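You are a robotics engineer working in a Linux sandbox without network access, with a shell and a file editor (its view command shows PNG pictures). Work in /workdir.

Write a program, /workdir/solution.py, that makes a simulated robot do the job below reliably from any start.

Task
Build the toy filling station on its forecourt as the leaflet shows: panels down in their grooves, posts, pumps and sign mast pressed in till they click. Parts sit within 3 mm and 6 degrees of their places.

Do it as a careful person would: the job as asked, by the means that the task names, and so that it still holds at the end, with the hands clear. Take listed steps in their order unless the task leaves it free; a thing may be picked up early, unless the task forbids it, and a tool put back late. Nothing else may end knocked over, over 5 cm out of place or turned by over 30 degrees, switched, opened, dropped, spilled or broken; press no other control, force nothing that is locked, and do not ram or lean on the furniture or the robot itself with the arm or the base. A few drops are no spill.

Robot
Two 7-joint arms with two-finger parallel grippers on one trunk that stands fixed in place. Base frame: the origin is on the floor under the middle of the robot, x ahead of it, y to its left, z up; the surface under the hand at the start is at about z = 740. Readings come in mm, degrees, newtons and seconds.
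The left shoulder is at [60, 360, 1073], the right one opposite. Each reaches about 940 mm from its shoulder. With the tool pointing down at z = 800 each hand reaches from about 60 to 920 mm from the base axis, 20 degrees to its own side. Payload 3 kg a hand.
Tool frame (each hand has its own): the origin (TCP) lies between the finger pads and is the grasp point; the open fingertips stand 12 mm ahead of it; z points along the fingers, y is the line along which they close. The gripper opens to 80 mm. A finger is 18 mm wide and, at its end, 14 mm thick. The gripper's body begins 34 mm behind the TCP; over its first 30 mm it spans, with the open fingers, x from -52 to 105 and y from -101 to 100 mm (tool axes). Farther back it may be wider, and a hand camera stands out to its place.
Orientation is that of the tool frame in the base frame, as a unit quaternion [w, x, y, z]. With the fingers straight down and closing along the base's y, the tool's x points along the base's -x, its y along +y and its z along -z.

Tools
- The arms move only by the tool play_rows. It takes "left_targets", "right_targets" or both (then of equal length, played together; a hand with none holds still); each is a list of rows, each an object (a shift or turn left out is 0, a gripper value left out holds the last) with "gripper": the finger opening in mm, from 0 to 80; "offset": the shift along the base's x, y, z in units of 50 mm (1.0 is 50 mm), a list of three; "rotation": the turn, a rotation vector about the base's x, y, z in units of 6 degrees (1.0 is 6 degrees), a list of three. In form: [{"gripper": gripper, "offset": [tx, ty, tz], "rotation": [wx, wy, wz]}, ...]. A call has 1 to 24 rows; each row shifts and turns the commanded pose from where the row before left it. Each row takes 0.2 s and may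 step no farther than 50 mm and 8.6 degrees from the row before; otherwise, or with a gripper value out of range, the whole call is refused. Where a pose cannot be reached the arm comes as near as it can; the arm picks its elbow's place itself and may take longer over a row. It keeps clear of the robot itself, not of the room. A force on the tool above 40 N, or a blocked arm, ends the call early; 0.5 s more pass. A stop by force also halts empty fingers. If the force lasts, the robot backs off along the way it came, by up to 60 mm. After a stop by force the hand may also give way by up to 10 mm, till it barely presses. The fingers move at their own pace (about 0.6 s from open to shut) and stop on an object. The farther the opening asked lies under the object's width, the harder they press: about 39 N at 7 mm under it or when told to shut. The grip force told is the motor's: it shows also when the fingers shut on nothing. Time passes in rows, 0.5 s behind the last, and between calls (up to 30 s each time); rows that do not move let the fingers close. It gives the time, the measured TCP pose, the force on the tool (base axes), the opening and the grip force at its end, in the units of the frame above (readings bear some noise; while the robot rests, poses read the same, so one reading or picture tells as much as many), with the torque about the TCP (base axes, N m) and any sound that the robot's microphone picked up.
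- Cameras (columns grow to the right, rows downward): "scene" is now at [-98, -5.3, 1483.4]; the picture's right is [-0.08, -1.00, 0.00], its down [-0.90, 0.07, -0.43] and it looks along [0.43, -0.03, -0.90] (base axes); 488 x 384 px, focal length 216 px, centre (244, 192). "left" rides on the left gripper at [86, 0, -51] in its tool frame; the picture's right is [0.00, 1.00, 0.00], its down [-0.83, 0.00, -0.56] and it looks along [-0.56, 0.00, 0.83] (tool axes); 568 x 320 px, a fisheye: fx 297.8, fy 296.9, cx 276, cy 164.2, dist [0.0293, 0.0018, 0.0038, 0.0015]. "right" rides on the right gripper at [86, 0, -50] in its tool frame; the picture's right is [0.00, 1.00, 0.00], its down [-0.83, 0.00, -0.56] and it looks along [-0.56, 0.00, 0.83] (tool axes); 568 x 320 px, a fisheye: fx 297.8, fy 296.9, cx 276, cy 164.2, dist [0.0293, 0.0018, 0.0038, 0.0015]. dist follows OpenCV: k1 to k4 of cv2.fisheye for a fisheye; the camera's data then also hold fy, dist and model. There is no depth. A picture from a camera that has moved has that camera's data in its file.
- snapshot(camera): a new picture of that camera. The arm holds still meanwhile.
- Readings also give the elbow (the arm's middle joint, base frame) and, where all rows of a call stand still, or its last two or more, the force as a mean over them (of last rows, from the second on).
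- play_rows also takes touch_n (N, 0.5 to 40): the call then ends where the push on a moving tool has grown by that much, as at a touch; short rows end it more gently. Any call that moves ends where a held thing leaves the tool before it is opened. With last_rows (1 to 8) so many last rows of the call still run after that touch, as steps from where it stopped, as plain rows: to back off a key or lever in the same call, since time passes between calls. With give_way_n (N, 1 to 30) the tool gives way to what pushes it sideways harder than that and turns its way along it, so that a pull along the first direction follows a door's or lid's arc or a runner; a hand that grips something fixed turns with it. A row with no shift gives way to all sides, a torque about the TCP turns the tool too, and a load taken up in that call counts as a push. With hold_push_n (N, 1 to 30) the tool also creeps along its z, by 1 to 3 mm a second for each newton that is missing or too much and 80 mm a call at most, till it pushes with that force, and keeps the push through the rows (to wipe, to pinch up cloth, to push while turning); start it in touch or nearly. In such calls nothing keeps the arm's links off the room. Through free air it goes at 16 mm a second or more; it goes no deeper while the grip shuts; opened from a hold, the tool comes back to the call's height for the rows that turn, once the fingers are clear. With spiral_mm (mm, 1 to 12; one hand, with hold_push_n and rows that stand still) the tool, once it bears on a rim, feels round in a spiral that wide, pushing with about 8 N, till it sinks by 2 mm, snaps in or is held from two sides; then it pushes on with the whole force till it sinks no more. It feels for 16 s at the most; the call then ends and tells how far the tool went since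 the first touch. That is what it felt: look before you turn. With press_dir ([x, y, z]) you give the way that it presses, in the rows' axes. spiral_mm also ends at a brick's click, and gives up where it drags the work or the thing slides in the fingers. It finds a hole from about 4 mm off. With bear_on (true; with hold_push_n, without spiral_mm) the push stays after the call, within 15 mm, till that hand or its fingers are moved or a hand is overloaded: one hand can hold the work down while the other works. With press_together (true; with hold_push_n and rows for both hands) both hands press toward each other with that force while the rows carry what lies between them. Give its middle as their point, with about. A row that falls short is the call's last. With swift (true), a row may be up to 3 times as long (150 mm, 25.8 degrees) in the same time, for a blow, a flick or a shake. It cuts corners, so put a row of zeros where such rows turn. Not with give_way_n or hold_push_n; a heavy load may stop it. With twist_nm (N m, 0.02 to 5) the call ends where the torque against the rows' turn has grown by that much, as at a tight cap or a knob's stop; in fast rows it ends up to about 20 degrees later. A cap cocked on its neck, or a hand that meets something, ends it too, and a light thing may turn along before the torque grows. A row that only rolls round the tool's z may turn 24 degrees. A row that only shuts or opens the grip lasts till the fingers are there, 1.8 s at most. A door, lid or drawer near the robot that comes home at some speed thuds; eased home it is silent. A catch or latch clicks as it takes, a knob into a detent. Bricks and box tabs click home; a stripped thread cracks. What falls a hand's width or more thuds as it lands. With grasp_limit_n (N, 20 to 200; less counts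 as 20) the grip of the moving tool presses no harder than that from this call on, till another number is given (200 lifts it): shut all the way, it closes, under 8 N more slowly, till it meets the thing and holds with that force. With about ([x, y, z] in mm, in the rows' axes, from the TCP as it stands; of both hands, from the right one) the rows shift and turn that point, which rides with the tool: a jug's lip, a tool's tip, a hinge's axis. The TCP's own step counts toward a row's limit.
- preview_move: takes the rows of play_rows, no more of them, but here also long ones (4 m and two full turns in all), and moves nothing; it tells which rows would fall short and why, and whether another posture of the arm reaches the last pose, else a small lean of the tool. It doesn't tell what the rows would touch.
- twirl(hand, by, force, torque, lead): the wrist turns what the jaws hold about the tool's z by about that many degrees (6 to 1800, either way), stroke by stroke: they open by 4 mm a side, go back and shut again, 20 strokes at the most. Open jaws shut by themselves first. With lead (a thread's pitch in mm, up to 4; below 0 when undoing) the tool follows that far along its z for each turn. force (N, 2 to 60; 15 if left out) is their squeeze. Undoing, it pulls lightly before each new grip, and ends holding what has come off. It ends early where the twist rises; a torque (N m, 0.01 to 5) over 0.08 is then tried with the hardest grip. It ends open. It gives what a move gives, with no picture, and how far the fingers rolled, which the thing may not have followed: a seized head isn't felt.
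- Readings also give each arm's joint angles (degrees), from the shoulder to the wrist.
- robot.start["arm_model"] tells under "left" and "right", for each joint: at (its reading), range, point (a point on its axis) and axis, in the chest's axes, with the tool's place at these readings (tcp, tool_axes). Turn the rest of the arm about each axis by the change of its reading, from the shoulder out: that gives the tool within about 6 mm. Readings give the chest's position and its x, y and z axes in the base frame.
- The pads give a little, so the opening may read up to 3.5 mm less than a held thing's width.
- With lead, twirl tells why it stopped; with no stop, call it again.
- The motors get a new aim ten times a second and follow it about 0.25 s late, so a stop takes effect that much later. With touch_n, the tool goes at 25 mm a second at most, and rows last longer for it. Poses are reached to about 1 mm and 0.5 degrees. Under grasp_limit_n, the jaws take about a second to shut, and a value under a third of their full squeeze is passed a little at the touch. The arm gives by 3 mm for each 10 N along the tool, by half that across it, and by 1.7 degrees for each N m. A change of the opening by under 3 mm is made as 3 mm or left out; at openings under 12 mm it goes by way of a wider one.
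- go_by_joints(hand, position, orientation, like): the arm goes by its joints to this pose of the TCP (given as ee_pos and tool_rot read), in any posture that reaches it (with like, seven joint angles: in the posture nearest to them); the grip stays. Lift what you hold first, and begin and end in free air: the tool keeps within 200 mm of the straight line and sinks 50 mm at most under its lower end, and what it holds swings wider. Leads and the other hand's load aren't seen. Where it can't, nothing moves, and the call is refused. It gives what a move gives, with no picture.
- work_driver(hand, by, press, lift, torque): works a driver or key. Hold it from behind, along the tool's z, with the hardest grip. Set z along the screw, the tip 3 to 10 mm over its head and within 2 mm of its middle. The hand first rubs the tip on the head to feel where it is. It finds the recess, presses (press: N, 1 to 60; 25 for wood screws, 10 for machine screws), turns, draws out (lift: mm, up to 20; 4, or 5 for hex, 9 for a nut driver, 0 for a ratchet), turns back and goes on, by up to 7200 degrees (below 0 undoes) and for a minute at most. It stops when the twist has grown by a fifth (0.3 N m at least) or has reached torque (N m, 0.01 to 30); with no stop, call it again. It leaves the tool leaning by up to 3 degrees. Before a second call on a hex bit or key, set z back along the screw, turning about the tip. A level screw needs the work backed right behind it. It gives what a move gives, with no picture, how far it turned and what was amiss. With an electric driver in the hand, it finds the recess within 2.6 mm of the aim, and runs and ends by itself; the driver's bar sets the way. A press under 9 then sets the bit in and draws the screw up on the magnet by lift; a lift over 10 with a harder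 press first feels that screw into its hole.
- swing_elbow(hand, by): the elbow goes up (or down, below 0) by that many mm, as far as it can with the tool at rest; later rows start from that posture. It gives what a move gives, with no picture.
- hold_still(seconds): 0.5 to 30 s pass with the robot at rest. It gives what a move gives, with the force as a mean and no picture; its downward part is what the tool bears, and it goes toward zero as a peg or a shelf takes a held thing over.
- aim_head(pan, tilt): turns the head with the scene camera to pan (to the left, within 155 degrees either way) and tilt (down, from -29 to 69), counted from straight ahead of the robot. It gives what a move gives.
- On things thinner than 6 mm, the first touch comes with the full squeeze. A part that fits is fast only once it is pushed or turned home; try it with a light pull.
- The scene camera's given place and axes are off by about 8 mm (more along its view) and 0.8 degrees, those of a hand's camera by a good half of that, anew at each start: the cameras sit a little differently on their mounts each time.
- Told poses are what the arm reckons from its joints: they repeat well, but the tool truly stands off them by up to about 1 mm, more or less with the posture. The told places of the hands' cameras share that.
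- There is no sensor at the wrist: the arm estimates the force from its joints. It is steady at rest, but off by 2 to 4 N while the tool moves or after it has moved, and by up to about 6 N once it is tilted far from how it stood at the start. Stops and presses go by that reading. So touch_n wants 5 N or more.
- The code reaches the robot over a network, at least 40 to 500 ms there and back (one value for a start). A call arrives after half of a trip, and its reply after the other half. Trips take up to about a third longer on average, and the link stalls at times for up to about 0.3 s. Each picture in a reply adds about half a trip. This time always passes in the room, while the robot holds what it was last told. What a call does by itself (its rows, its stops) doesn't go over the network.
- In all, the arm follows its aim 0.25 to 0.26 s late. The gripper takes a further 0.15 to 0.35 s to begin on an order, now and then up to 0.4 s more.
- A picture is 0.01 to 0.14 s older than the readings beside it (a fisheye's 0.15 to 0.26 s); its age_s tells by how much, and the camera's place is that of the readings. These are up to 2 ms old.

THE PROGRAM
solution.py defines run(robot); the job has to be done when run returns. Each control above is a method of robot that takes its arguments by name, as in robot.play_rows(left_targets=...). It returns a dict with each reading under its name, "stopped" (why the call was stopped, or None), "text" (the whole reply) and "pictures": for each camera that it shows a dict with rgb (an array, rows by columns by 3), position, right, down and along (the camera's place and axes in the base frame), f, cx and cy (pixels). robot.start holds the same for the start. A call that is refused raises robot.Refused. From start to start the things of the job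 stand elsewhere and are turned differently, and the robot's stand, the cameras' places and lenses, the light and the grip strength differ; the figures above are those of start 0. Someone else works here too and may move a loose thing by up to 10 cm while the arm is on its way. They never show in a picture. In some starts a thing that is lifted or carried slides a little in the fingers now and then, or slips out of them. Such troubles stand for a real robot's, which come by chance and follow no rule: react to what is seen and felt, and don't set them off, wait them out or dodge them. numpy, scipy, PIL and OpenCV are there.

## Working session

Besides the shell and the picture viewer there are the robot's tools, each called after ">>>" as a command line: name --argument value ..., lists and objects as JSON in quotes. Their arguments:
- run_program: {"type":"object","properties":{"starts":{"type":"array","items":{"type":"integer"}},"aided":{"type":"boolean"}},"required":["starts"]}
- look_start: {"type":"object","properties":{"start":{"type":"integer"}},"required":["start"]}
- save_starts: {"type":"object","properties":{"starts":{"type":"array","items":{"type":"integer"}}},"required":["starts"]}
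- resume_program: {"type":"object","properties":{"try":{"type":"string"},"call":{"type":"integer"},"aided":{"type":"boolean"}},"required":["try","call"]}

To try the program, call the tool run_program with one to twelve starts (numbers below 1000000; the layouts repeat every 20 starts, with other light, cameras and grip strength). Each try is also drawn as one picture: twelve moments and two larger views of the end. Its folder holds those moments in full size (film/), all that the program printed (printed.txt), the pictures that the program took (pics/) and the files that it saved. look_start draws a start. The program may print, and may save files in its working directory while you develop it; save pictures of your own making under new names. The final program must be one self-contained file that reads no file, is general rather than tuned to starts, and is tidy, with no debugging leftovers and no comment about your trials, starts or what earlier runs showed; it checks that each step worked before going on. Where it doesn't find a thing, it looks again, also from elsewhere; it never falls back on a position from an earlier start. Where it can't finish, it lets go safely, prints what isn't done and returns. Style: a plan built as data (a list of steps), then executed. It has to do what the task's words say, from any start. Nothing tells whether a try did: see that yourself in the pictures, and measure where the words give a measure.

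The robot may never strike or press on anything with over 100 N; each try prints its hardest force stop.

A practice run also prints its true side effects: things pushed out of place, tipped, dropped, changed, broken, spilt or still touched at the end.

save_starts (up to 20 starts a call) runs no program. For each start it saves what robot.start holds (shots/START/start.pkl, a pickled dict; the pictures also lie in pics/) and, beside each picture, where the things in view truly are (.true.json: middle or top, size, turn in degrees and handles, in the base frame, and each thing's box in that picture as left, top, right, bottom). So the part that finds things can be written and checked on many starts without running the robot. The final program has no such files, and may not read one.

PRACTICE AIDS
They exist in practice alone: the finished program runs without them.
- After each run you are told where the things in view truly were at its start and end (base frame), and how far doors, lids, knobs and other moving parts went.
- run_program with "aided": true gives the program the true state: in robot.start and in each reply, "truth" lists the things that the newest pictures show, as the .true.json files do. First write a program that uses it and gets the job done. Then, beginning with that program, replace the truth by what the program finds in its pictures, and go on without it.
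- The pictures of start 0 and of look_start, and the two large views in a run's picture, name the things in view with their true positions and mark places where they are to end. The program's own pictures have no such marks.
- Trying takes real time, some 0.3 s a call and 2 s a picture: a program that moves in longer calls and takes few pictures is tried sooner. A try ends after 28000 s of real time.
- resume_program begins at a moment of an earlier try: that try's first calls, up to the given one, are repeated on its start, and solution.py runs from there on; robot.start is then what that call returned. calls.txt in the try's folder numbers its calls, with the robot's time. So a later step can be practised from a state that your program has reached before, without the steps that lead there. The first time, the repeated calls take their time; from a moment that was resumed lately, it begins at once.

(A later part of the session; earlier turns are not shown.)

```bash
cd /workdir && cat src/f_arm.py src/g_site.py
```

```text
# ---------------------------------------------------------------- the arms

class Trouble(Exception):
    """A step did not go as it should."""


class Chain:
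    """An arm's joints, from the model that the robot gives."""

    EASY = np.array([20.0, 5.0, 10.0, 125.0, 0.0, 55.0, -45.0])
    LOOSE = np.array([150.0, 150.0, 45.0, 120.0, 150.0, 150.0, 500.0])

    def __init__(self, model, chest):
        self.at = np.array(model["at"])
        self.low, self.high = np.array(model["range"]).T
        self.low[3] = max(self.low[3], 35.0)
        self.points = apply(chest, model["point"])
        self.axes = unit(np.array(model["axis"]) @ chest[:3, :3].T)
        self.tool = chest @ pose(model["tcp"], Rotation.from_matrix(np.transpose(model["tool_axes"])).as_matrix())

    def forward(self, angles):
        """Tool poses, and the joints' points and axes, for rows of joint angles."""
        T, points, axes = np.tile(np.eye(4), (len(angles), 1, 1)), [], []
        for j, change in enumerate(np.radians(angles - self.at).T):
            points.append(T[:, :3, :3] @ self.points[j] + T[:, :3, 3])
            axes.append(T[:, :3, :3] @ self.axes[j])
            link = np.tile(np.eye(4), (len(angles), 1, 1))
            link[:, :3, :3] = Rotation.from_rotvec(np.outer(change, self.axes[j])).as_matrix()
            link[:, :3, 3] = self.points[j] - link[:, :3, :3] @ self.points[j]
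            T = T @ link
        return T @ self.tool, np.stack(points, 1), np.stack(axes, 1)

    def strain(self, angles):
        """Measures whose squares tell how awkward a posture is, and their slopes."""
        near = np.maximum(angles - self.high + 25, 0) + np.minimum(angles - self.low - 25, 0)
        return (angles - self.EASY) / self.LOOSE + near / 12, 1 / self.LOOSE + (near != 0) / 12

    def settle(self, targets, angles):
        """Joint angles near the given ones that reach the poses, and their cost; inf if none do."""
        for share in np.r_[np.full(30, 0.4), np.zeros(5)]:
            tools, points, axes = self.forward(angles)
            askew = Rotation.from_matrix(targets[:, :3, :3] @ tools[:, :3, :3].transpose(0, 2, 1))
            miss = np.hstack([(targets - tools)[:, :3, 3] / 300, askew.as_rotvec()])
            J = np.concatenate([np.cross(axes, tools[:, None, :3, 3] - points) / 300, axes], 2)
            strain, slope = self.strain(angles)
            give = (slope.min(1, keepdims=True) / slope) ** 2
            ease = -share * np.radians(strain / slope)
            rest = miss - np.einsum("nji,nj->ni", J, ease)
            stiff = np.einsum("nji,nj,njk->nik", J, give, J) + 1e-5 * np.eye(6)
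            step = np.degrees(ease + give * (J @ np.linalg.solve(stiff, rest[..., None]))[..., 0])
            step /= np.maximum(np.abs(step).max(1, keepdims=True) / 25, 1)
            angles = np.clip(angles + step, self.low, self.high)
        return angles, np.where(norm(miss, axis=1) < 0.004, (strain ** 2).sum(1), np.inf)

    def solve(self, targets):
        """The easiest posture for each pose, and its cost."""
        seeds = np.repeat([self.EASY + np.eye(7)[6] * wrist for wrist in (-90, 90)], len(targets), axis=0)
        angles, cost = self.settle(np.array([*targets, *targets]), seeds)
        best = cost.reshape(2, -1).argmin(0) * len(targets) + np.arange(len(targets))
        return angles[best], cost[best]


HAND = hand_shape()


class Arm:
    """One arm with its gripper and camera, and the part that it holds."""

    def __init__(self, name, robot, readings):
        self.name, self.robot, self.readings = name, robot, readings
        self.side = 1 if name == "left" else -1
        chest = pose(readings["chest position"], np.transpose(readings["chest axes"]))
        self.chain = Chain(robot.start["arm_model"][name], chest)
        self.camera = inv(self.tool) @ View(robot.start["pictures"][name]).told
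        self.mount, self.forecourt = np.eye(4), None
        self.part = self.grip = None

    def read(self, key):
        return np.array(self.readings[f"{self.name}_{key}"], float)

    @property
    def tool(self):
        return pose(self.read("ee_pos"), Rotation.from_quat(np.roll(self.read("tool_rot"), -1)).as_matrix())

    @property
    def gap(self):
        return float(self.read("finger_gap"))

    def bodies(self, tool):
        """The hand, the fingers and what they hold, with the tool at this pose."""
        held = [Body(self.part.shape, tool @ inv(self.grip.pose))] if self.part else []
        return [Body(HAND, tool), Body(fingers_shape(round(self.gap)), tool), *held]

    def is_at(self, target, distance=3.0, angle=2.0):
        return all(np.less(apart(self.tool, target), (distance, angle)))

    def take_in(self, reply):
        """Notes a reply's readings and whether the part is still held. Gives why the call stopped."""
        self.readings.update(reply)
        heard = str(reply.get("heard"))
        self.readings["clicks"] += heard.count("snap") - heard.count("pop")
        if self.part:
            self.part.pose = self.tool @ inv(self.grip.pose)
            if self.gap < max(self.grip.width - 4.5, 1.0):
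                part, self.part = self.part, None
                part.lose()
                raise Trouble("it slipped out of the fingers")
        return reply["stopped"]

    def play(self, rows, **options):
        for first in range(0, len(rows), 24):
            stopped = self.take_in(self.robot.play_rows(**{f"{self.name}_targets": rows[first:first + 24]}, **options))
            if stopped:
                return stopped
        return None

    def rows(self, way, pace, turning):
        rows = []
        for start, end in zip([self.tool, *way], way):
            distance, angle = apart(start, end)
            count = int(max(distance / pace, angle / turning)) + 1
            rows += count * [{"offset": ((end - start)[:3, 3] / count / 50).tolist(),
                              "rotation": (rotvec(end @ inv(start)) / count / 6).tolist()}]
        return rows

    def would_reach(self, way):
        reply = self.robot.preview_move(**{f"{self.name}_targets": self.rows(way, np.inf, np.inf)})
        return "fall short" not in reply["text"]

    def follow(self, way, pace=45.0, rest=0, opening=None, **options):
        """Moves through the poses, at pace mm a row, and then stands still for rest rows."""
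        rows = self.rows(way, pace, 8.0) + rest * [{}]
        if opening is not None:
            rows[0] = {**rows[0], "gripper": float(opening)}
        return self.play(rows, **options)

    def push(self, *shifts, pace=2.0, **options):
        """Shifts the arm's aim by these vectors in turn, whatever holds the tool back."""
        counts = [int(norm(way) / pace) + 1 for way in shifts]
        return self.play([{"offset": (np.asarray(way) / count / 50).tolist()}
                          for way, count in zip(shifts, counts) for _ in range(count)], **options)

    def home_in(self, point, spot):
        """Brings a point of the held part right over a spot.

        The arm does not follow very small steps, so each correction goes by way of a larger one.
        """
        aside = np.array([2.0, 2.0, 0.0])
        for _ in range(10):
            miss = (spot - apply(self.part.pose, point)) * (1, 1, 0)
            if norm(miss) < 0.27:
                break
            self.push(aside, 0.6 * miss - aside, pace=5.0)

    def open(self, opening):
        self.part = None
        self.play([{"gripper": float(opening)}])

    def shut_on(self, part, grip):
        self.play([{"gripper": 0.0}])
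        self.play([{}])
        if not max(grip.width - 4.5, 1.0) <= self.gap <= grip.width + 2.5:
            return False
        self.part, self.grip = part, grip
        return True

    def look(self):
        view = View(self.robot.snapshot(camera=self.name)["pictures"][self.name], self.mount)
        view.tool = view.told @ inv(self.camera)
        view.screens = [Body(fingers_shape(round(self.gap)), view.tool)]
        return view

    def facing(self, spot, distance, yaw, tilt):
        """The tool's pose at which the camera has the spot in the middle of its picture."""
        tool = turn("z", yaw) @ turn("y", tilt) @ DOWN
        camera = tool @ self.camera
        return shift(*(spot - distance * camera[:3, 2] - camera[:3, 3])) @ tool

    def raised(self, tool, ceiling):
        """The pose, lifted if need be till the hand and its load are above the ceiling."""
        return shift(z=max(ceiling - min(b.corners[:, 2].min() for b in self.bodies(tool)), 0)) @ tool

    def travel(self, target, ceiling, opening=None):
        """Goes to a pose: up till all is above the ceiling, across, and down."""
        (posture,), (cost,) = self.chain.solve([target])
        if cost == np.inf:
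            raise Trouble(f"the {self.name} arm can't reach there")
        if not self.is_at(target, 15.0, 10.0):
            start, angles, shares = self.tool, self.read("joint angles"), np.linspace(0, 1, 7)
            turns = self.chain.forward(angles + np.outer(shares[1:-1], posture - angles))[0]
            way = [self.raised(pose(between(start, target, share)[:3, 3], T[:3, :3]), ceiling)
                   for share, T in zip(shares, [start, *turns, target])]
            if self.follow([way[0], *way]):
                raise Trouble(f"the {self.name} arm was stopped on its way")
            strain = (self.chain.strain(self.read("joint angles")[None])[0] ** 2).sum()
            if strain > cost + 1.5 or not self.is_at(way[-1], 5.0, 3.0):
                self.follow([self.raised(self.tool, ceiling + 50)])
                self.go_by_joints(self.raised(target, ceiling + 50), posture)
        if self.follow([target], pace=20.0, rest=2, opening=opening) or not self.is_at(target):
            raise Trouble(f"the {self.name} arm did not get there")

    def press(self, force):
        """Presses down till it clicks or the force is reached, and eases off. Tells whether it clicked."""
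        start, aim, clicks = self.tool[2, 3], 0.0, self.readings["clicks"]
        for step in (min(force / 2, 7.0), *[2.0] * 6):
            aim -= step
            if self.push((0, 0, -step)):
                break
            if self.readings["clicks"] > clicks or self.read("ft_force")[2] > force - 2.5:
                break
        if not self.readings["stopped"]:
            self.push((0, 0, self.tool[2, 3] - start - aim - 0.5))
        return self.readings["clicks"] > clicks

    def go_by_joints(self, target, posture):
        orientation = np.roll(Rotation.from_matrix(target[:3, :3]).as_quat(), 1)
        try:
            return self.take_in(self.robot.go_by_joints(hand=self.name, position=target[:3, 3].tolist(),
                                                        orientation=orientation.tolist(), like=posture.tolist()))
        except self.robot.Refused as refusal:
            return str(refusal)


# ---------------------------------------------------------------- knowing where things are

class Site:
    """The kit on the table as far as it is known, and the means to learn more."""

    SEARCH = [(290, 40), (290, -120), (30, -140), (-250, -10), (0, 50), (470, -40), (-250, -170), (-440, -20),
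              (260, 190), (-200, 190), (170, -260), (-60, -280), (450, -220), (450, 160)]

    def __init__(self, robot, parts):
        self.robot, self.parts = robot, parts
        self.readings = readings = dict(robot.start, clicks=0)
        self.left, self.right = self.arms = [Arm(name, robot, readings) for name in ("left", "right")]
        self.court, self.holders, self.ground, self.backdrop = (
            Body(shape(), None) for shape in (forecourt_shape, holders_shape, ground_shape, backdrop_shape))
        self.ceiling = 870.0

    def other(self, arm):
        return self.right if arm is self.left else self.left

    def holder(self, part):
        return next((arm for arm in self.arms if arm.part is part), None)

    def things(self, but=None):
        """What stands on the board."""
        parts = [p for p in self.parts if p.pose is not None and p is not but and not self.holder(p)]
        return [self.court, self.holders, *parts]

    def park(self, arm):
        parked = shift(430, 400 * arm.side, self.ceiling + 160) @ DOWN
        if not arm.is_at(parked, 10.0, 5.0):
            arm.travel(parked, self.ceiling)

    def go(self, arm, target, opening=None):
        """Sends one arm to a pose, with the other out of its way."""
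        self.park(self.other(arm))
        arm.travel(target, self.ceiling, opening)

    def peer(self, arm, spot, distance, yaw=0.0, tilt=30.0):
        """Takes a picture of a spot, from as near to the wished side as the arm reaches."""
        stands = []
        for less_yaw, less_tilt in itertools.product((0, 0.35, 0.7), (0, 10, 20, 35, 50)):
            tool = arm.raised(arm.facing(spot, distance, yaw * (1 - less_yaw), tilt - less_tilt), self.ceiling)
            near = min(clearance(arm.bodies(tool), [self.backdrop]), 10.0)
            stands.append((less_yaw + less_tilt / 30 + (10 - near) / 5, tool))
        costs = arm.chain.solve([tool for _, tool in stands])[1] + [cost for cost, _ in stands]
        self.go(arm, stands[costs.argmin()][1], None if arm.part else 80)
        return arm.look()

    def find_forecourt(self):
        """Finds the forecourt with the head's camera, then with a hand's."""
        for arm in self.arms:
            self.park(arm)
        for pan, tilt in ((0, 55), (20, 45), (-20, 45)):
            self.robot.aim_head(pan=pan, tilt=tilt)
            alike, at = rough_forecourt(View(self.robot.snapshot(camera="scene")["pictures"]["scene"]), 755.0)
            if alike < 0.25:
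                continue
            self.backdrop.pose = at
            view = self.peer(self.left, at[:3, 3], 300)
            starts = [shift(x, y, 7) @ at for x, y in itertools.product(range(-48, 49, 12), repeat=2)]
            if best_fit([view], self.court, starts, (10, 10, 10, 1, 1, 3), (9, 5, 3)) > 0.5:
                return view
        raise Trouble("the forecourt was not found")

    def calibrate(self, arm):
        """Learns how a hand's camera sits on its mount, from pictures of the forecourt."""
        views = []
        freedoms = [Freedom([self.court], (8, 8, 8, 0.3, 0.3, 2)), Freedom(views, (4, 4, 5, 0.6, 0.6, 0.6))]
        for distance, yaw, tilt in ((240, 0, 30), (220, 0, -10), (220, 50, 5), (200, -20, 15), (220, -75, 15)):
            views.append(self.peer(arm, self.court.middle, distance, yaw * arm.side, tilt))
            (share, _), = fit(views, [self.court], freedoms, (12, 7, 4, 2), self.things(self.court))
            arm.mount = twist(freedoms[1].shift)
        if share < 0.5:
            raise Trouble(f"the {arm.name} camera's pictures do not match the forecourt")
        arm.forecourt = self.court.pose

    def survey(self):
        self.find_forecourt()
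        for arm in self.arms:
            self.settle_board()
            self.calibrate(arm)
        self.settle_board()
        self.search(self.parts)

    def settle_board(self):
        """Puts the board, and the parts in its holders, where the forecourt shows it to be."""
        level = shift(*self.court.pose[:3, 3]) @ turn("z", heading(self.court.pose))
        self.holders.pose = self.ground.pose = self.backdrop.pose = level
        self.ceiling = level[2, 3] + 115
        for part in self.parts:
            if part.holder is not None:
                part.pose = level @ part.holder

    def refit_forecourt(self, arm, view):
        """Fits the forecourt, with what is built on it, to one picture."""
        built = [p for p in self.parts if p.placed]
        for body in (*built, self.court):
            body.pose = arm.forecourt @ inv(self.court.pose) @ body.pose
        freedom = Freedom([self.court, *built], (1.5, 1.5, 0.7, 0.15, 0.15, 0.5), self.court.pose)
        others = [b for b in self.things() if b not in freedom.things] + [a.part for a in self.arms if a.part]
        return fit([view], freedom.things, [freedom], (6, 3, 2), others)[0][0]

    def refit_lying(self, part, view, starts):
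        """Fits a part that lies or stands somewhere; it may be propped up on something."""
        others, frame = self.things(part), shift(*apply(starts[0], part.shape.middle))
        share = best_fit([view], part, starts, (4, 4, 0.5, 0.3, 0.3, 6), (7, 4, 2), others, frame)
        flat = part.pose
        if best_fit([view], part, [flat], (4, 4, 4, 8, 8, 4), (6, 4, 3, 2), others, shift(*part.middle)) < share + 0.1:
            part.pose = flat
        return best_fit([view], part, [part.pose], np.zeros(6), (2,), others)

    def look_twice(self, arm):
        """Pictures from both hands, each fitted to the forecourt, in the working arm's reckoning."""
        watcher = self.other(arm)
        arm.play([{}])
        own, other = arm.look(), watcher.look()
        other.screens += arm.bodies(own.tool)[:2]
        self.refit_forecourt(watcher, other)
        seen = self.court.pose
        self.refit_forecourt(arm, own)
        other.pose = self.court.pose @ inv(seen) @ other.pose
        return [own, other]

    def refit_held(self, arm, views, loose=0.7):
        """Fits a held part, which can have slid only along the pads. Tells whether it lay as was thought."""
        part, others, tool = arm.part, self.things(), arm.tool
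        thought = tool @ inv(arm.grip.pose)
        lengthwise = inv(arm.grip.pose)[:3, 2]
        small = [(lengthwise[0] * way, lengthwise[2] * way, 0) for way in (-21, -14, -7, 7, 14, 21)]
        large = itertools.product((-12, -6, 0, 6, 12), (-2, 6, 14, 22), (-24, -12, 0, 12, 24))
        share, best = -1.0, thought
        for slides, enough, sigma in (([(0, 0, 0)], 1.0, 2), (small, 1.0, 2), (large, 0.55, 6)):
            if share < enough:
                starts = [tool @ shift(x, 0, z) @ turn("y", angle) @ inv(tool) @ thought for x, z, angle in slides]
                found = best_fit(views, part, starts, (sigma, loose, sigma, 0.3, sigma, 0.3), (7, 4, 3, 2), others, tool)
                share, best = (found, part.pose) if found > share + 0.04 else (share, best)
        part.pose = best
        if share < 0.35:
            part.pose = thought
            raise Trouble("it can't be made out in the fingers")
        arm.grip = Grip(inv(part.pose) @ tool, arm.grip.width)
        return part.is_near(part.pose, thought, 4, 4)

    def is_seated(self, part, views):
        """Tells whether the pictures show the part in its place."""
        place = self.court.pose @ part.place
        share = best_fit(views, part, [place], (2, 2, 3, 2, 2, 2), (8, 5, 3, 2), self.things(part))
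        seated = share > 0.45 and part.is_near(part.pose, place, 2.5, 4)
        print("   sits", round(share, 2), p6(inv(place) @ part.pose))
        if seated:
            part.pose, part.placed = place, True
        elif share > 0.45:
            part.placed = False
        else:
            part.lose()
        return seated

    def notice(self, view):
        """Checks the parts that wait their turn against a picture, and looks for the missing ones."""
        waiting = [p for p in self.parts if not p.placed and not self.holder(p)]
        for part in waiting:
            if part.pose is not None and view.shows(part, self.things(part)):
                before = part.pose
                share = self.refit_lying(part, view, [before])
                if share < 0.55:
                    part.pose = before
                if share < 0.3:
                    part.lose()
        for part in waiting:
            starts = sightings(view, part, self.things(), self.ground) if part.pose is None else []
            if starts:
                share = self.refit_lying(part, view, starts)
                if share > 0.35 and clearance([part], self.things(part)) > -3:
                    part.last = part.middle
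                    if share > 0.55 and view.shows(part, []):
                        continue
                part.pose = None

    def search(self, wanted):
        """Looks over the table till the wanted parts are found, first where they were last glimpsed."""
        rounds, visited = iter(self.SEARCH), []
        while any(part.pose is None for part in wanted):
            hints = [part.last for part in wanted if part.pose is None and part.last is not None]
            hints = [hint for hint in hints if all(norm((hint - spot)[:2]) > 25 for spot in visited)]
            visited += hints[:1]
            x, y = apply(inv(self.ground.pose), hints[0])[:2] if hints else next(rounds, (None, None))
            if x is None:
                break
            arm = self.left if x < -40 else self.right
            self.notice(self.peer(arm, apply(self.ground.pose, (x, y, -SLAB)), 225 if hints else 290))
```

```bash
cd /workdir && cat src/h_route.py src/i_job.py; cat dev/hook.py dev/trace1.py dev/lib.py dev/show.sh dev/resume.py
```

```text
# ---------------------------------------------------------------- choosing grips

HOVER = 55.0
CLEARINGS = [(x, y) for x in (210, 260, 310, 360) for y in (-45, 0, 45)] + [(x, -138) for x in (-60, 0, 60)] \
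    + [(-260, 40), (-340, 70), (-260, -45)]


class Hold:
    """An arm's grip on a part at some pose, with the cost of the posture and the grip."""

    def __init__(self, arm, grip, at, cost=0.0):
        self.arm, self.grip, self.at, self.cost = arm, grip, at, cost
        self.tool = at @ grip.pose
        self.crowding, self.opening = None, min(grip.width + 14, 80)


def holds(arm, grips, poses, failed=()):
    """The grips that the arm can reach from above, on a part at any of the poses."""
    found = [Hold(arm, g, at) for at in poses for g in grips if lean(at @ g.pose) < 42]
    if found:
        for hold, cost in zip(found, arm.chain.solve([h.tool for h in found])[1]):
            across = max(50 - arm.side * hold.tool[1, 3], 0)
            hold.cost = cost + hold.grip.cost + (lean(hold.tool) / 20) ** 2 + (across / 170) ** 2
            hold.cost += sum(old.arm is arm and all(np.less(apart(old.tool, hold.tool), (15, 25))) for old in failed)
    return [h for h in found if h.cost < 12]


def crowding(site, part, hold):
    """The cost of how near the hand comes to things, on its way to the hold and away; inf if it hits."""
    if hold.crowding is not None:
        return hold.crowding
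    hold.crowding, things = np.inf, site.things(part)
    itself = Body(part.shape, hold.at)
    near = [hold.tool @ shift(z=-back) for back in (0, 15, 35, HOVER)]
    stations = near + [shift(z=up) @ hold.tool for up in (12, 30)]
    for some in (stations[:1], stations):
        hands = [Body(HAND, tool) for tool in some]
        hand = min(clearance(hands, [*things, site.ground], 12.0), clearance(hands[:1], [itself], 12.0) + 3)
        if hand < 3:
            return np.inf
    fingers = []
    for spare, cost in ((14, 0.0), (7, 0.5)):
        opening = min(max(hold.grip.width + spare, 13), 80)
        wide = [Body(fingers_shape(round(opening)), tool) for tool in stations]
        shut = [Body(fingers_shape(round(hold.grip.width)), hold.tool)]
        least = min(clearance(wide + shut, things, 5.0), clearance(wide[:len(near)], [itself], 5.0) + 2)
        if least > 0.7 and clearance(wide[:1], [site.ground], 5.0) > 0.7:
            fingers.append((cost + 0.4 * (5 - min(least, 5)), opening))
    if fingers:
        cost, hold.opening = min(fingers)
        cost += 0.2 * (12 - hand) + 0.1 * (10 - clearance(hands, [site.backdrop], 10.0))
        eye = (shift(z=20) @ hold.tool @ hold.arm.camera)[:3, 3]
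        seen = in_sight(apply(shift(z=PEG + 1) @ hold.at, part.shape.point[::4]), eye, things).mean()
        hold.crowding = cost + 6 * max(0.6 - seen, 0)
    return hold.crowding


def meeting(site, part, giver, taker):
    """The cost of passing the part from one hold to the other, and its pose for that."""
    pointing = {hold.arm: hold.grip.pose[:3, 2] for hold in (giver, taker)}
    if not -0.9 < pointing[site.left] @ pointing[site.right] < 0.6:
        return np.inf, None
    least = 15.0
    for one, two in ((giver, taker), (taker, giver)):
        fixed = [Body(HAND, one.grip.pose), Body(fingers_shape(round(one.grip.width)), one.grip.pose)]
        for back in (0, 25):
            tool = two.grip.pose @ shift(z=-back)
            moving = [Body(HAND, tool), Body(fingers_shape(round(min(two.grip.width + 14, 80))), tool)]
            least = clearance(fixed, moving, least)
            if least < 4:
                return np.inf, None
    up, left = -unit(pointing[site.left] + pointing[site.right]), unit(pointing[site.right] - pointing[site.left])
    upright = inv(pose(part.shape.middle, np.column_stack([np.cross(left, up), left, up])))
    poses, costs = [], []
    for (x, cost), swing, tilt in itertools.product(((170, 0.0), (60, 0.3)), (0, -30, 30), (0, -25, -45)):
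        at = turn("z", swing) @ turn("y", tilt) @ upright
        at = shift(*apply(site.ground.pose, (x, -20, 0))[:2]) @ at
        lowest = min(Body(HAND, at @ hold.grip.pose).corners[:, 2].min() for hold in (giver, taker))
        poses.append(shift(z=site.ceiling - min(lowest, -part.shape.radius)) @ at)
        costs.append(cost)
    for hold in (giver, taker):
        costs = costs + hold.arm.chain.solve([at @ hold.grip.pose for at in poses])[1]
    return 3 + costs.min() + 0.15 * (15 - least), poses[costs.argmin()]


def ways_to_take(site, part):
    """The holds on a part where it lies, or the one that a hand has on it."""
    holder = site.holder(part)
    if not holder:
        return [hold for arm in site.arms for hold in holds(arm, part.grips, [part.pose], part.failed)]
    hold = Hold(holder, holder.grip, part.pose)
    hold.crowding = 0.0
    return [hold]


def route(site, part):
    """The best way to get a part to its place, if there is one: the hold that takes it, the one
    that puts it down, and its pose for a hand-over between them, or None where one hand does both."""
    goals = [site.court.pose @ part.place @ twin for twin in part.twins]
    holder, takes = site.holder(part), ways_to_take(site, part)
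    puts = [hold for arm in site.arms
            for hold in holds(arm, [arm.grip] if arm is holder else part.grips, goals, part.failed)]
    pairs = [(take.cost + put.cost, take, put) for take in takes for put in puts if take.arm is not put.arm]
    pairs = [(cost + 3, take, put) for cost, take, put in pairs]
    pairs += [(take.cost + put.cost + apart(take.tool, put.tool)[1] / 200, take, put)
              for take in takes for put in puts if take.arm is put.arm and take.grip is put.grip]
    least, best, meetings = np.inf, None, 0
    for cost, take, put in sorted(pairs, key=lambda pair: pair[0]):
        if cost >= least or (best and meetings > 60):
            break
        for hold in (take, put):
            cost += crowding(site, part, hold) if cost < least else 0
        at = None
        if cost < least and take.arm is not put.arm:
            extra, at = meeting(site, part, take, put)
            cost, meetings = cost + extra - 3, meetings + (at is not None)
        if cost < least:
            least, best = cost, (take, put, at)
    return best


def detour(site, part):
    """A way to a spot with room all round: the hold that takes the part and the one that lays it there."""
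    takes = sorted(ways_to_take(site, part), key=lambda hold: hold.cost)
    takes = itertools.islice((hold for hold in takes if crowding(site, part, hold) < np.inf), 6)
    take = min(takes, key=lambda hold: hold.cost + hold.crowding, default=None)
    if not take:
        raise Trouble("no way was found to take hold of it")
    attitude = DOWN @ inv(take.grip.pose) if lean(take.tool) > 41 else part.pose
    spots = [apply(site.ground.pose, (*spot, 0)) for spot in CLEARINGS]
    poses = [lay(part.shape, turn("z", yaw) @ pose(axes=attitude[:3, :3]), spot, site.ground)
             for spot in spots if norm((spot - part.middle)[:2]) > 30 for yaw in range(0, 360, 30)]
    lays = holds(take.arm, [take.grip], poses)
    for hold in lays:
        room = clearance([Body(part.shape, hold.at)], site.things(part), 25.0)
        hold.cost += (25 - room) / 3 + norm((hold.tool - take.tool)[:3, 3]) / 200 if room > 6 else np.inf
    for hold in sorted(lays, key=lambda hold: hold.cost):
        if hold.cost + crowding(site, part, hold) < np.inf:
            return take, hold
    raise Trouble("no room was found to lay it down")


def vantage(site, arm, travel):
    """A pose from which the other hand's camera shows the held part from the side, all the way down."""
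    watcher, part, things = site.other(arm), arm.part, site.things()
    work = [body for z in (-travel, 0, HOVER - travel) for body in arm.bodies(shift(z=z) @ arm.tool)]
    points, spot = apply(part.pose, part.shape.point[::3]), part.middle - (0, 0, 25)
    stands = [watcher.facing(spot, distance, -watcher.side * yaw, tilt)
              for distance in (240, 270, 300, 330) for yaw in range(30, 136, 15) for tilt in (-12, -26)]
    costs = watcher.chain.solve(stands)[1]
    for i, tool in enumerate(stands):
        eye = (tool @ watcher.camera)[:3, 3]
        seen = in_sight(points, eye, things + arm.bodies(arm.tool)[:2]).mean()
        costs[i] += 8 * (1 - seen) + 4 * (1 - abs(unit(eye - spot) @ arm.tool[:3, 1])) + norm(eye - spot) / 50
    for i in np.argsort(costs)[:np.isfinite(costs).sum()]:
        hand, nearer = watcher.bodies(stands[i]), stands[i] @ shift(z=8)
        if clearance(hand, [*things, site.backdrop]) > 15 and clearance(hand, work, 40.0) > 35 \
                and watcher.would_reach([nearer, shift(z=travel) @ nearer, shift(z=travel - HOVER) @ nearer]):
            return stands[i]
    raise Trouble("the other hand finds no place to watch from")


# ---------------------------------------------------------------- doing the steps

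def take(site, part, hold):
    """Picks the part up, unless a close look shows that it lies otherwise than was thought."""
    arm = hold.arm
    site.go(arm, hold.tool @ shift(z=-HOVER), hold.opening)
    site.notice(arm.look())
    if part.pose is None or not part.is_near(part.pose, hold.at, 5, 5):
        return
    fresh = Hold(arm, hold.grip, part.pose)
    if crowding(site, part, fresh) == np.inf:
        return
    arm.follow([fresh.tool @ shift(z=-25)], pace=8.0, opening=fresh.opening)
    if arm.follow([fresh.tool], pace=5.0, touch_n=12) or not arm.shut_on(part, hold.grip):
        arm.open(fresh.opening)
        arm.follow([fresh.tool @ shift(z=-HOVER)], pace=10.0)
        raise Trouble("the fingers did not get hold of it")
    arm.grip = Grip(centred(inv(fresh.at) @ arm.tool, hold.grip.pose), hold.grip.width)
    arm.push((0, 0, 20), pace=5.0)
    arm.push((0, 0, 40), pace=15.0)


def centred(grip, planned):
    """A grip as it is once the pads have squared the part between them."""
    off = inv(planned) @ grip
    return planned @ shift(off[0, 3], 0, off[2, 3]) @ turn("y", rotvec(off)[1])


def let_go(arm, opening):
    """Opens the fingers and draws them off the part."""
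    arm.open(opening)
    arm.push(-20 * arm.tool[:3, 2], pace=5.0)
    arm.push((20 - HOVER) * arm.tool[:3, 2], pace=12.0)


def lay_aside(site, part):
    """Lays the part down where a hand can take it afresh."""
    first, last = detour(site, part)
    if not site.holder(part):
        take(site, part, first)
    if site.holder(part):
        site.go(last.arm, shift(z=25) @ last.tool)
        last.arm.push((0, 0, -27), touch_n=7)
        let_go(last.arm, last.opening)
        site.notice(last.arm.look())


def pass_on(site, part, giver, taker, at):
    """Passes the held part to the other hand, unless a look shows that it has slid."""
    old, new = giver.arm, taker.arm
    opening = min(taker.grip.width + 14, 80)
    site.go(old, at @ old.grip.pose)
    new.travel(at @ taker.grip.pose @ shift(z=-170), site.ceiling, opening)
    new.follow([part.pose @ taker.grip.pose @ shift(z=-45)], pace=20.0, rest=2)
    try:
        old.play([{}])
        view = new.look()
        view.screens += old.bodies(old.tool)[:2]
        if not site.refit_held(old, [view], loose=2.0):
            return
        seen = part.pose
        if new.follow([seen @ taker.grip.pose], pace=5.0, touch_n=10) or not new.shut_on(part, taker.grip):
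            new.open(opening)
            raise Trouble("the other hand did not get hold of it")
        new.grip = Grip(centred(inv(seen) @ new.tool, taker.grip.pose), taker.grip.width)
        old.open(min(old.grip.width + 14, 80))
    finally:
        empty = old if new.part else new
        empty.push(-30 * empty.tool[:3, 2], pace=10.0)
        empty.push(-100 * empty.tool[:3, 2], pace=25.0)
    new.play([{}])


def put(site, part, hold):
    """Brings the held part into its place while the other hand watches, and presses it home."""
    arm, place = hold.arm, inv(site.court.pose) @ hold.at

    def above(height):
        return site.court.pose @ place @ shift(z=height) @ arm.grip.pose

    def height():
        return (inv(site.court.pose @ place) @ part.pose)[2, 3]

    site.go(arm, above(part.lead + 25))
    site.other(arm).travel(vantage(site, arm, part.lead + 25), site.ceiling, 80)
    for attempt in range(8):
        if not site.refit_held(arm, site.look_twice(arm)):
            return
        clicks = site.readings["clicks"]
        if not arm.follow([above(part.lead + 3)], pace=4.0, touch_n=10):
            arm.home_in((0, 0, part.nose), apply(site.court.pose @ place, (0, 0, part.nose)))
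            trace("gate", part, arm, height(), site.court.pose @ place, "")
            stopped = arm.push((0, 0, part.lead - 5 - height()), touch_n=20)
            trace("enter", part, arm, height(), site.court.pose @ place, stopped)
            if height() > part.lead - 3 and part.clicks and attempt >= 1:
                arm.play([{}], hold_push_n=8, spiral_mm=2, press_dir=[0, 0, -1])
                trace("spiral", part, arm, height(), site.court.pose @ place, "")
            if height() < part.lead - 3:
                stopped = arm.push((0, 0, 1.5 - height()), pace=4.0, touch_n=12)
                trace("down", part, arm, height(), site.court.pose @ place, stopped)
        if site.readings["clicks"] > clicks:
            break
        if height() < 4:
            arm.press(32.0 if part.clicks else 6.0)
            break
        arm.push((0, 0, max(part.lead + 10 - height(), 10)), pace=4.0)
    else:
        raise Trouble("it would not go into its place")
    trace("home", part, arm, height(), site.court.pose @ place, "")
    let_go(arm, hold.opening)
    part.pose = site.court.pose @ place
    if not site.is_seated(part, site.look_twice(arm)):
        raise Trouble("it does not sit in its place")


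def secure(site, near):
    """Presses posts, mast and pumps home again with the fingertips, if one was heard to pop out."""
    standing = [part for part in site.parts if part.placed and part.clicks]
    for part in sorted(standing, key=lambda part: norm(part.middle - near)):
        if site.readings["clicks"] >= len(standing):
            break
        tips = [Grip(shift(z=part.top + 14) @ turn("z", yaw) @ DOWN, 0.0) for yaw in range(0, 360, 30)]
        ways = [hold for arm in site.arms for hold in holds(arm, tips, [part.pose])
                if crowding(site, part, hold) < np.inf]
        if ways:
            hold = min(ways, key=lambda hold: hold.cost + hold.crowding)
            site.go(hold.arm, shift(z=10) @ hold.tool, 0)
            hold.arm.push((0, 0, -11))
            hold.arm.press(28.0)
            hold.arm.push((0, 0, 40), pace=15.0)
    if site.readings["clicks"] < len(standing):
        print("a part was heard to pop out, and did not click again when pressed")
    site.readings["clicks"] = len(standing)


def trace(what, part, arm, height, place, note):
    off = inv(place) @ part.pose
    print("   ", what, f"h={height:.1f}", "nose", apply(off, (0, 0, part.nose))[:2], rotvec(off), "F", arm.read("ft_force"), "gap", arm.gap, note or "")
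< truncated lines 301-315 >
...        way = route(site, part) if setbacks < 2 or not site.holder(part) else None
            if not way:
                lay_aside(site, part)
            elif not site.holder(part):
                take(site, part, way[0])
            elif way[2] is not None:
                pass_on(site, part, *way)
            else:
                put(site, part, way[1])
            setbacks = 0
        except Trouble as trouble:
            print(f"{part.name}: {trouble}")
            setbacks += 1
            part.failed += way[:2] if way else []
    return False


def clear_away(site):
    """Lays down what a hand still holds and takes both hands clear."""
    for arm in site.arms:
        with contextlib.suppress(Trouble):
            if arm.part:
                lay_aside(site, arm.part)
    for arm in site.arms:
        with contextlib.suppress(Trouble):
            site.park(arm)


def run(robot):
    plan = leaflet()
    site = Site(robot, plan)
    try:
        site.survey()
        for part in plan:
            print(part.name, site.left.readings["t"])
            if not do_step(site, part):
                break
    except Trouble as trouble:
        print(trouble)
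    clear_away(site)
    undone = [part.name for part in plan if not part.placed]
    print("Not done: " + ", ".join(undone) if undone else "The filling station is built.")


# ======== development hooks
import pickle as _pk, time as _time
np.set_printoptions(suppress=True, precision=2, linewidth=170)
SITES = []; RESUME = None
def _state():
    if not SITES: return None
    s = SITES[-1]
    return dict(court=s.court.pose, ground=s.ground.pose, parts=[(p.pose, p.placed, p.last) for p in s.parts],
        arms={a.name: dict(mount=a.mount, camera=a.camera, forecourt=a.forecourt, part=a.part and s.parts.index(a.part),
                           grip=a.grip and (a.grip.pose, a.grip.width)) for a in s.arms})
def _restore(site, st):
    site.court.pose = st['court']; site.ground.pose = site.holders.pose = site.backdrop.pose = st['ground']
    if st['ground'] is not None: site.ceiling = st['ground'][2, 3] + 115
    for p, t in zip(site.parts, st['parts']): p.pose, p.placed, p.last = t
    for a in site.arms:
        A = st['arms'][a.name]; a.mount, a.forecourt = A['mount'], A['forecourt']
        a.part = None if A['part'] is None else site.parts[A['part']]; a.grip = A['grip'] and Grip(*A['grip'])
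class _Log:
    def __init__(s, robot):
        s._r = robot; s.start = robot.start; s.Refused = robot.Refused; s.n = 0
        s.f = open('log.pkl', 'wb')
        if RESUME:
            s.start = RESUME['start']
        s._put('start', {}, s.start, None)
    def _put(s, name, kw, o, st):
        o = dict(o)
        if o.get('pictures'):
            o['pictures'] = {c: {**p, 'rgb': cv2.imencode('.png', p['rgb'])[1]} for c, p in o['pictures'].items()}
        _pk.dump((name, kw, o, st), s.f); s.f.flush()
    def __getattr__(s, name):
        def call(**kw):
            st = _state(); s.n += 1
            try: o = getattr(s._r, name)(**kw)
            except s.Refused as e:
                s._put(name, kw, {'refused': str(e)}, st); print(f'   [{s.n}] {name} REFUSED {e}'); raise
            s._put(name, kw, o, st)
            if o.get('truth'): s.truth = o['truth']
            if o.get('stopped') or o.get('heard'): print(f'   [{s.n}] {name} stopped={o.get("stopped")} heard={o.get("heard")}')
            if name == 'play_rows':
                for l in o['text'].split('\n'):
                    if 'out of reach' in l: print(f'   [{s.n}]', l[l.index('(row'):][:110])
            return o
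        return call
def p6(T): return np.round(np.r_[T[:3, 3], rotvec(T)], 2)
_init, _survey = Site.__init__, Site.survey
def _init2(s, *a): _init(s, *a); SITES.append(s)
def _survey2(s):
    if not RESUME: return _survey(s)
    s.left.readings.update({k: v for k, v in LOG._r.start.items() if k != 'pictures'}); _restore(s, RESUME['state']); s.readings['clicks'] = sum(p.placed and p.clicks for p in s.parts)
Site.__init__, Site.survey = _init2, _survey2
_run = run
def run(robot):
    global LOG
    LOG = _Log(robot)
    t = _time.process_time(); w = _time.time()
    try: _run(LOG)
    finally: print('calls', LOG.n, 'cpu', round(_time.process_time() - t), 'wall', round(_time.time() - w))
def _trace(cls, name, show):
    f = getattr(cls, name)
    def g(*a, **k):
        r = f(*a, **k)
        text = show(r, *a, **k)
        if text: print(f'   [{LOG.n}] {name}', text)
        return r
    setattr(cls, name, g)
_trace(Site, 'refit_lying', lambda r, s, p, v, st: f'{p.name} {r:.2f} n={len(st)} {p.middle} d={norm(p.middle-v.pose[:3,3]):.0f}' if r<0.55 or len(st)>1 else '')
_trace(Site, 'refit_forecourt', lambda r, s, a, v: f'{a.name} {r:.2f} {p6(inv(a.forecourt)@s.court.pose)}' if r < 0.7 or apart(a.forecourt, s.court.pose)[0] > 1.5 else '')
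_trace(Site, 'calibrate', lambda r, s, a: f'{a.name} {p6(a.mount)} {p6(a.forecourt)}')
_trace(Arm, 'go_by_joints', lambda r, a, t, q: f'{a.name} {r} {t[:3,3]} {np.round(a.read("joint angles"))}')
_rh = Site.refit_held
def _refit_held(s, arm, views, **k):
    g = arm.grip.pose
    try: return _rh(s, arm, views, **k)
    finally:
        sh = [fit([v], [arm.part], [Freedom([arm.part], np.zeros(6))], (2,), s.things())[0] for v in views]
        print(f'   [{LOG.n}] held', ' '.join(f'{a:.2f}/{b}' for a, b in sh), f'moved {p6(inv(arm.grip.pose) @ g)} gap {arm.gap}')
Site.refit_held = _refit_held
def _hs(h): return f'{h.arm.name[0]} w{h.grip.width} at{np.round(h.grip.pose[:3,3])} lean{lean(h.tool):.0f} yaw{heading(h.tool@DOWN):.0f} c{h.cost:.1f}+{h.crowding:.1f}'
_rt = route
def route(site, part):
    t = _time.process_time(); r = _rt(site, part)
    if not r: print(f'   [{LOG.n}] NO ROUTE')
    elif not site.holder(part) or r[2] is not None or r[1].cost > 2: print(f'   [{LOG.n}] route {_time.process_time()-t:.1f}s', _hs(r[0]) if not site.holder(part) else '', '->', _hs(r[1]), '' if r[2] is None else f'meet {np.round(apply(r[2], part.shape.middle))}')
    return r
_vt = vantage
def vantage(site, arm, travel):
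    r = _vt(site, arm, travel); print(f'   [{LOG.n}] vantage yaw{heading(r@DOWN):.0f} lean{lean(r):.0f} d{norm((r@site.other(arm).camera)[:3,3]-arm.part.middle):.0f}'); return r
_dt = detour
def detour(site, part):
    r = _dt(site, part); print(f'   [{LOG.n}] detour', _hs(r[0]), '->', _hs(r[1]), r[1].tool[:3, 3]); return r
import glob,pickle,os
for _f in sorted(glob.glob('/workdir/src/*.py')): exec(compile(open(_f).read(),_f,'exec'))
def load(run):
    L=pickle.load(open(glob.glob(f'/workdir/runs/{run:03d}_*/log.pkl')[0],'rb'))
    return [(t,c,o['pictures'][c],o) for t,c,o,*_ in L]
def save(n,im): cv2.imwrite(n,np.clip(im,0,255).astype(np.uint8)[...,::-1])
def overlay(view,bodies,others=(),sc=3,crop=True,reach=2,size=None,pad=12):
    im=cv2.resize(view.rgb,None,fx=sc,fy=sc,interpolation=cv2.INTER_CUBIC).clip(0,255).astype(np.uint8)
    allp=[]
    for b in bodies:
        e=find_edges(view,b,[*bodies,*others],reach)
        if not e: continue
        p=view.project(apply(b.pose,e['point'])); allp.append(p)
        for q,f,o in zip(p,e['found'],e['offset']):
            col=(255,0,255) if f and abs(o)<1 else (0,255,255)
            cv2.circle(im,tuple(np.round(((q+.5)*sc-.5)*16).astype(int)),16,col,-1,cv2.LINE_AA,4)
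    if crop and allp:
        p=np.vstack(allp); a=np.maximum(p.min(0)-pad,0)*sc; b=(p.max(0)+pad)*sc
        im=im[int(a[1]):int(b[1]),int(a[0]):int(b[0])]
    return np.ascontiguousarray(im[::-1,::-1])
def tile(ims,cols,name='/tmp/m.png'):
    rows=[ims[i:i+cols] for i in range(0,len(ims),cols)]
    W=max(sum(i.shape[1]+4 for i in r) for r in rows); H=sum(max(i.shape[0] for i in r)+4 for r in rows)
    M=np.zeros((H,W,3),np.uint8); y=0
    for r in rows:
        x=0
        for i in r: M[y:y+i.shape[0],x:x+i.shape[1]]=i; x+=i.shape[1]+4
        y+=max(i.shape[0] for i in r)+4
    save(name,M); print(M.shape)
def p6(T): return np.round(np.r_[T[:3,3],rotvec(T)],2)
def line_report(views,body,others=(),reach=2):
    acc={}
    for v in views:
        e=find_edges(v,body,[body,*others],reach)
        if not e: continue
        P=apply(body.pose,e['point']); pix=v.project(P)
        sl=np.stack([((v.project(apply(body.pose,e['point']+0.1*d))-pix)*e['across']).sum(1)/.1 for d in np.eye(3)],1)
        for l,f,o,s,c in zip(e['line'],e['found'],e['offset'],sl,e['colour']):
            if f: acc.setdefault(l,[]).append((o,*s,c!='crease'))
    return {l:np.array(a) for l,a in acc.items()}
np.set_printoptions(suppress=True,linewidth=160)
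NOM=pose((86,0,-50.5),np.array([[0,-.828,-.5607],[1,0,0],[0,-.5607,.828]]))
def mkview(p,mount=np.eye(4),gap=80):
    v=View(p,mount); v.screens=[Body(fingers_shape(gap),v.told@inv(NOM))]; return v
M0={'right':twist(np.array([-1.59,-1.11,-1.53,0.71,0.62,0.06])),'left':twist(np.array([-1.13,-1.96,6.18,-0.07,-0.11,0.15]))}
def report(views,body,others=(),reach=2):
    rep=line_report(views,body,others,reach); seen=set(body.shape.line)
    for l in sorted(rep):
        a=rep[l]; ln=body.shape.lines[l]
        if len(a)<4: continue
        if ln[4]<0:
            A=np.c_[a[:,1:4]@ln[2],a[:,1:4]@ln[3]]
        else: A=np.c_[a[:,1:4]@ln[2],a[:,1:4]@ln[3]]
        x=np.linalg.solve(A.T@A+0.03*len(a)*np.eye(2),A.T@a[:,0])
        print(' ',ln[5][:4],np.round((ln[0]+ln[1])/2,1),np.round(ln[2],1),'%.2f'%x[0],np.round(ln[3],1),'%.2f'%x[1],'px %.2f sd %.2f n %d'%(a[:,0].mean(),(a[:,0]-A@x).std(),len(a)))
def dimfit(build,par,groups,oth=(),iters=5,sig=1.5):
    """groups: list of (body, views)"""
    names=list(par); x=np.array([par[n] for n in names],float); x0=x.copy()
    for it in range(iters):
        reach=4 if it<2 else 2
        rows=[];res=[];wts=[]
        for gi,(b,vs,arg) in enumerate(groups):
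            b.shape=build(arg,**dict(zip(names,x)))
            fit(vs,[b],[Freedom([b],[2,2,2,2,2,2])],(reach,),oth)
            pert=[Body(build(arg,**dict(zip(names,x+0.002*d))),b.pose) for d in np.eye(len(x))]
            for v in vs:
                e=find_edges(v,b,[b,*oth],reach)
                if not e: continue
                P=apply(b.pose,e['point']); pix=v.project(P); J=np.zeros((len(P),len(x)+6*len(groups)))
                for k,pb in enumerate(pert):
                    q=visible_edges(v,pb,[pb,*oth])['point']
                    dd=norm(q[None]-e['point'][:,None],axis=2); q=q[dd.argmin(1)]
                    J[:,k]=np.where(dd.min(1)<0.01,((v.project(apply(b.pose,q))-pix)*e['across']).sum(1)/0.002,0)
                sl=np.stack([((v.project(P+0.1*d)-pix)*e['across']).sum(1)/.1 for d in np.eye(3)],1)
                J[:,len(x)+6*gi:len(x)+6*gi+6]=Freedom([b],[1]*6).effect(b,P,sl)
                rows.append(J);res.append(e['offset']);wts.append(e['weight']/(1+(e['offset']/(reach*.5))**2)/.3**2)
        J=np.vstack(rows);r=np.concatenate(res);w=np.concatenate(wts)
        H=J.T@(J*w[:,None])+np.eye(J.shape[1])/sig**2; g=J.T@(r*w); g[:len(x)]-=(x-x0)/sig**2
        d=np.linalg.solve(H,g); x+=d[:len(x)]
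    print({n:(round(float(a),2),round(float(s),2)) for n,a,s in zip(names,x,np.sqrt(np.diag(inv(H))))},'rms',np.sqrt((w*r*r).sum()/w.sum()).round(2),[np.round(b.middle,2) for b,_,_ in groups],[np.round(b.pose[:3,3],2) for b,_,_ in groups])
def lying(c,yaw,zc,side=False):  # yaw: direction of part's top
    return shift(*c)@turn('z',yaw-90)@turn('x',-90)@(turn('z',90) if side else np.eye(4))@shift(z=-zc)
def wire(view,body,im,sc,col=(255,0,255)):
    for c,pl in zip(body.shape.pieces,body.shape.planes):
        on=np.abs(c@pl[:,:3].T+pl[:,3])<0.01
        for i,j in itertools.combinations(range(len(pl)),2):
            e=c[on[:,i]&on[:,j]]
            if len(e)==2:
                p=view.project(apply(body.pose,np.linspace(e[0],e[1],8)))
                if np.abs(p).max()<3000: cv2.polylines(im,[np.round(((p+.5)*sc-.5)*16).astype(np.int32)],False,col,1,cv2.LINE_AA,4)
def big(view,sc): return cv2.resize(view.rgb,None,fx=sc,fy=sc,interpolation=cv2.INTER_CUBIC).clip(0,255).astype(np.uint8)

import sys; sys.path.insert(0,'/workdir/dev'); import replay as RP
class Fake:
    def __init__(s,st): s.start=st
_h=open('/workdir/dev/hook.py').read(); exec(_h[_h.index('def _restore'):_h.index('class _Log')])
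class Run:
    def __init__(s,run):
        s.d,s.log=RP.calls(run); s.snaps=[i for i,c in enumerate(s.log) if c[0]=='snapshot']
    def site(s,n,after=True):
        m=n
        while after and m+1<len(s.log) and s.log[m][0]=='snapshot': m+=1
        site=Site(Fake(RP.decode(s.log[0][2])),leaflet()); _restore(site,s.log[m][3])
        k=max(i for i in range(n+1) if 'left_ee_pos' in s.log[i][2]); site.left.readings.update(s.log[k][2])
        if s.log[n][0]!='snapshot': return site
        arm=site.left if s.log[n][1]['camera']=='left' else site.right
        view=s.view(site,n); view.screens+=site.other(arm).bodies(site.other(arm).tool)[:2]
        return site,arm,view
    def view(s,site,n):
        arm=site.left if s.log[n][1]['camera']=='left' else site.right
        site.robot.snapshot=lambda camera: RP.decode(s.log[n][2])
        return arm.look()
    def show(s,n,which=None,sc=2,pad=25,after=True):
        site,arm,view=s.site(n,after); al=site.things()+[a.part for a in site.arms if a.part]
        B=[site.parts[i] for i in which] if which is not None else [b for b in al if b is not site.holders]
        im=overlay(view,B,[b for b in al if b not in B],sc=sc,pad=pad,crop=which is not None); cv2.putText(im,str(n),(2,14),0,.5,(255,255,0),1); return im
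def tr(o,name): return [(t['centre'],t['yaw'],t['tilt']) for t in (o.get('truth') or []) if name in t['name']]
def dump(R,a,b,hand,name):
    for i in range(a,b):
        n,kw,o,st=R.log[i]; rows=kw.get(hand+'_targets') or []
        if n=='play_rows' and not rows: print(i,'other hand'); continue
        print(i,n[:4],len(rows),np.round(sum((np.array(r.get('offset',[0,0,0])) for r in rows),np.zeros(3))*50,1),{k:v for k,v in kw.items() if 'targets' not in k} or '',o.get(hand+'_ee_pos',''),'F',o.get(hand+'_ft_force',''),o.get(hand+'_finger_gap',''),o.get('heard') or '','STOP' if o.get('stopped') else '',tr(o,name))
sed -e 's/; the commanded pose now lies.*got//' -e 's/the force on the tool changed by as much as was asked/TOUCH/' -e 's/ heard=None//' -e 's/stopped=None//' $1/printed.txt | cut -c1-${2:-170}
"""python dev/resume.py RUN N: writes /tmp/res.py, which restores the program's state after its call N."""
import sys,pickle,base64,numpy as np
sys.path.insert(0,'/workdir/dev'); import replay as RP
d,log=RP.calls(sys.argv[1]); n=int(sys.argv[2]); st=RP.decode(log[0][2]); st.pop('truth',None)
st['pictures']={c:{**p,'rgb':p['rgb'][:8,:8].copy()} for c,p in st['pictures'].items()}
open('/tmp/res.py','w').write('import base64\nRESUME = _pk.loads(base64.b64decode(%r))\n'%base64.b64encode(pickle.dumps(dict(start=st,state=log[n+1][3]))))
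print(d,'call',n-sum(c[0]=='preview_move' and 0 for c in log[:n+1]))
```

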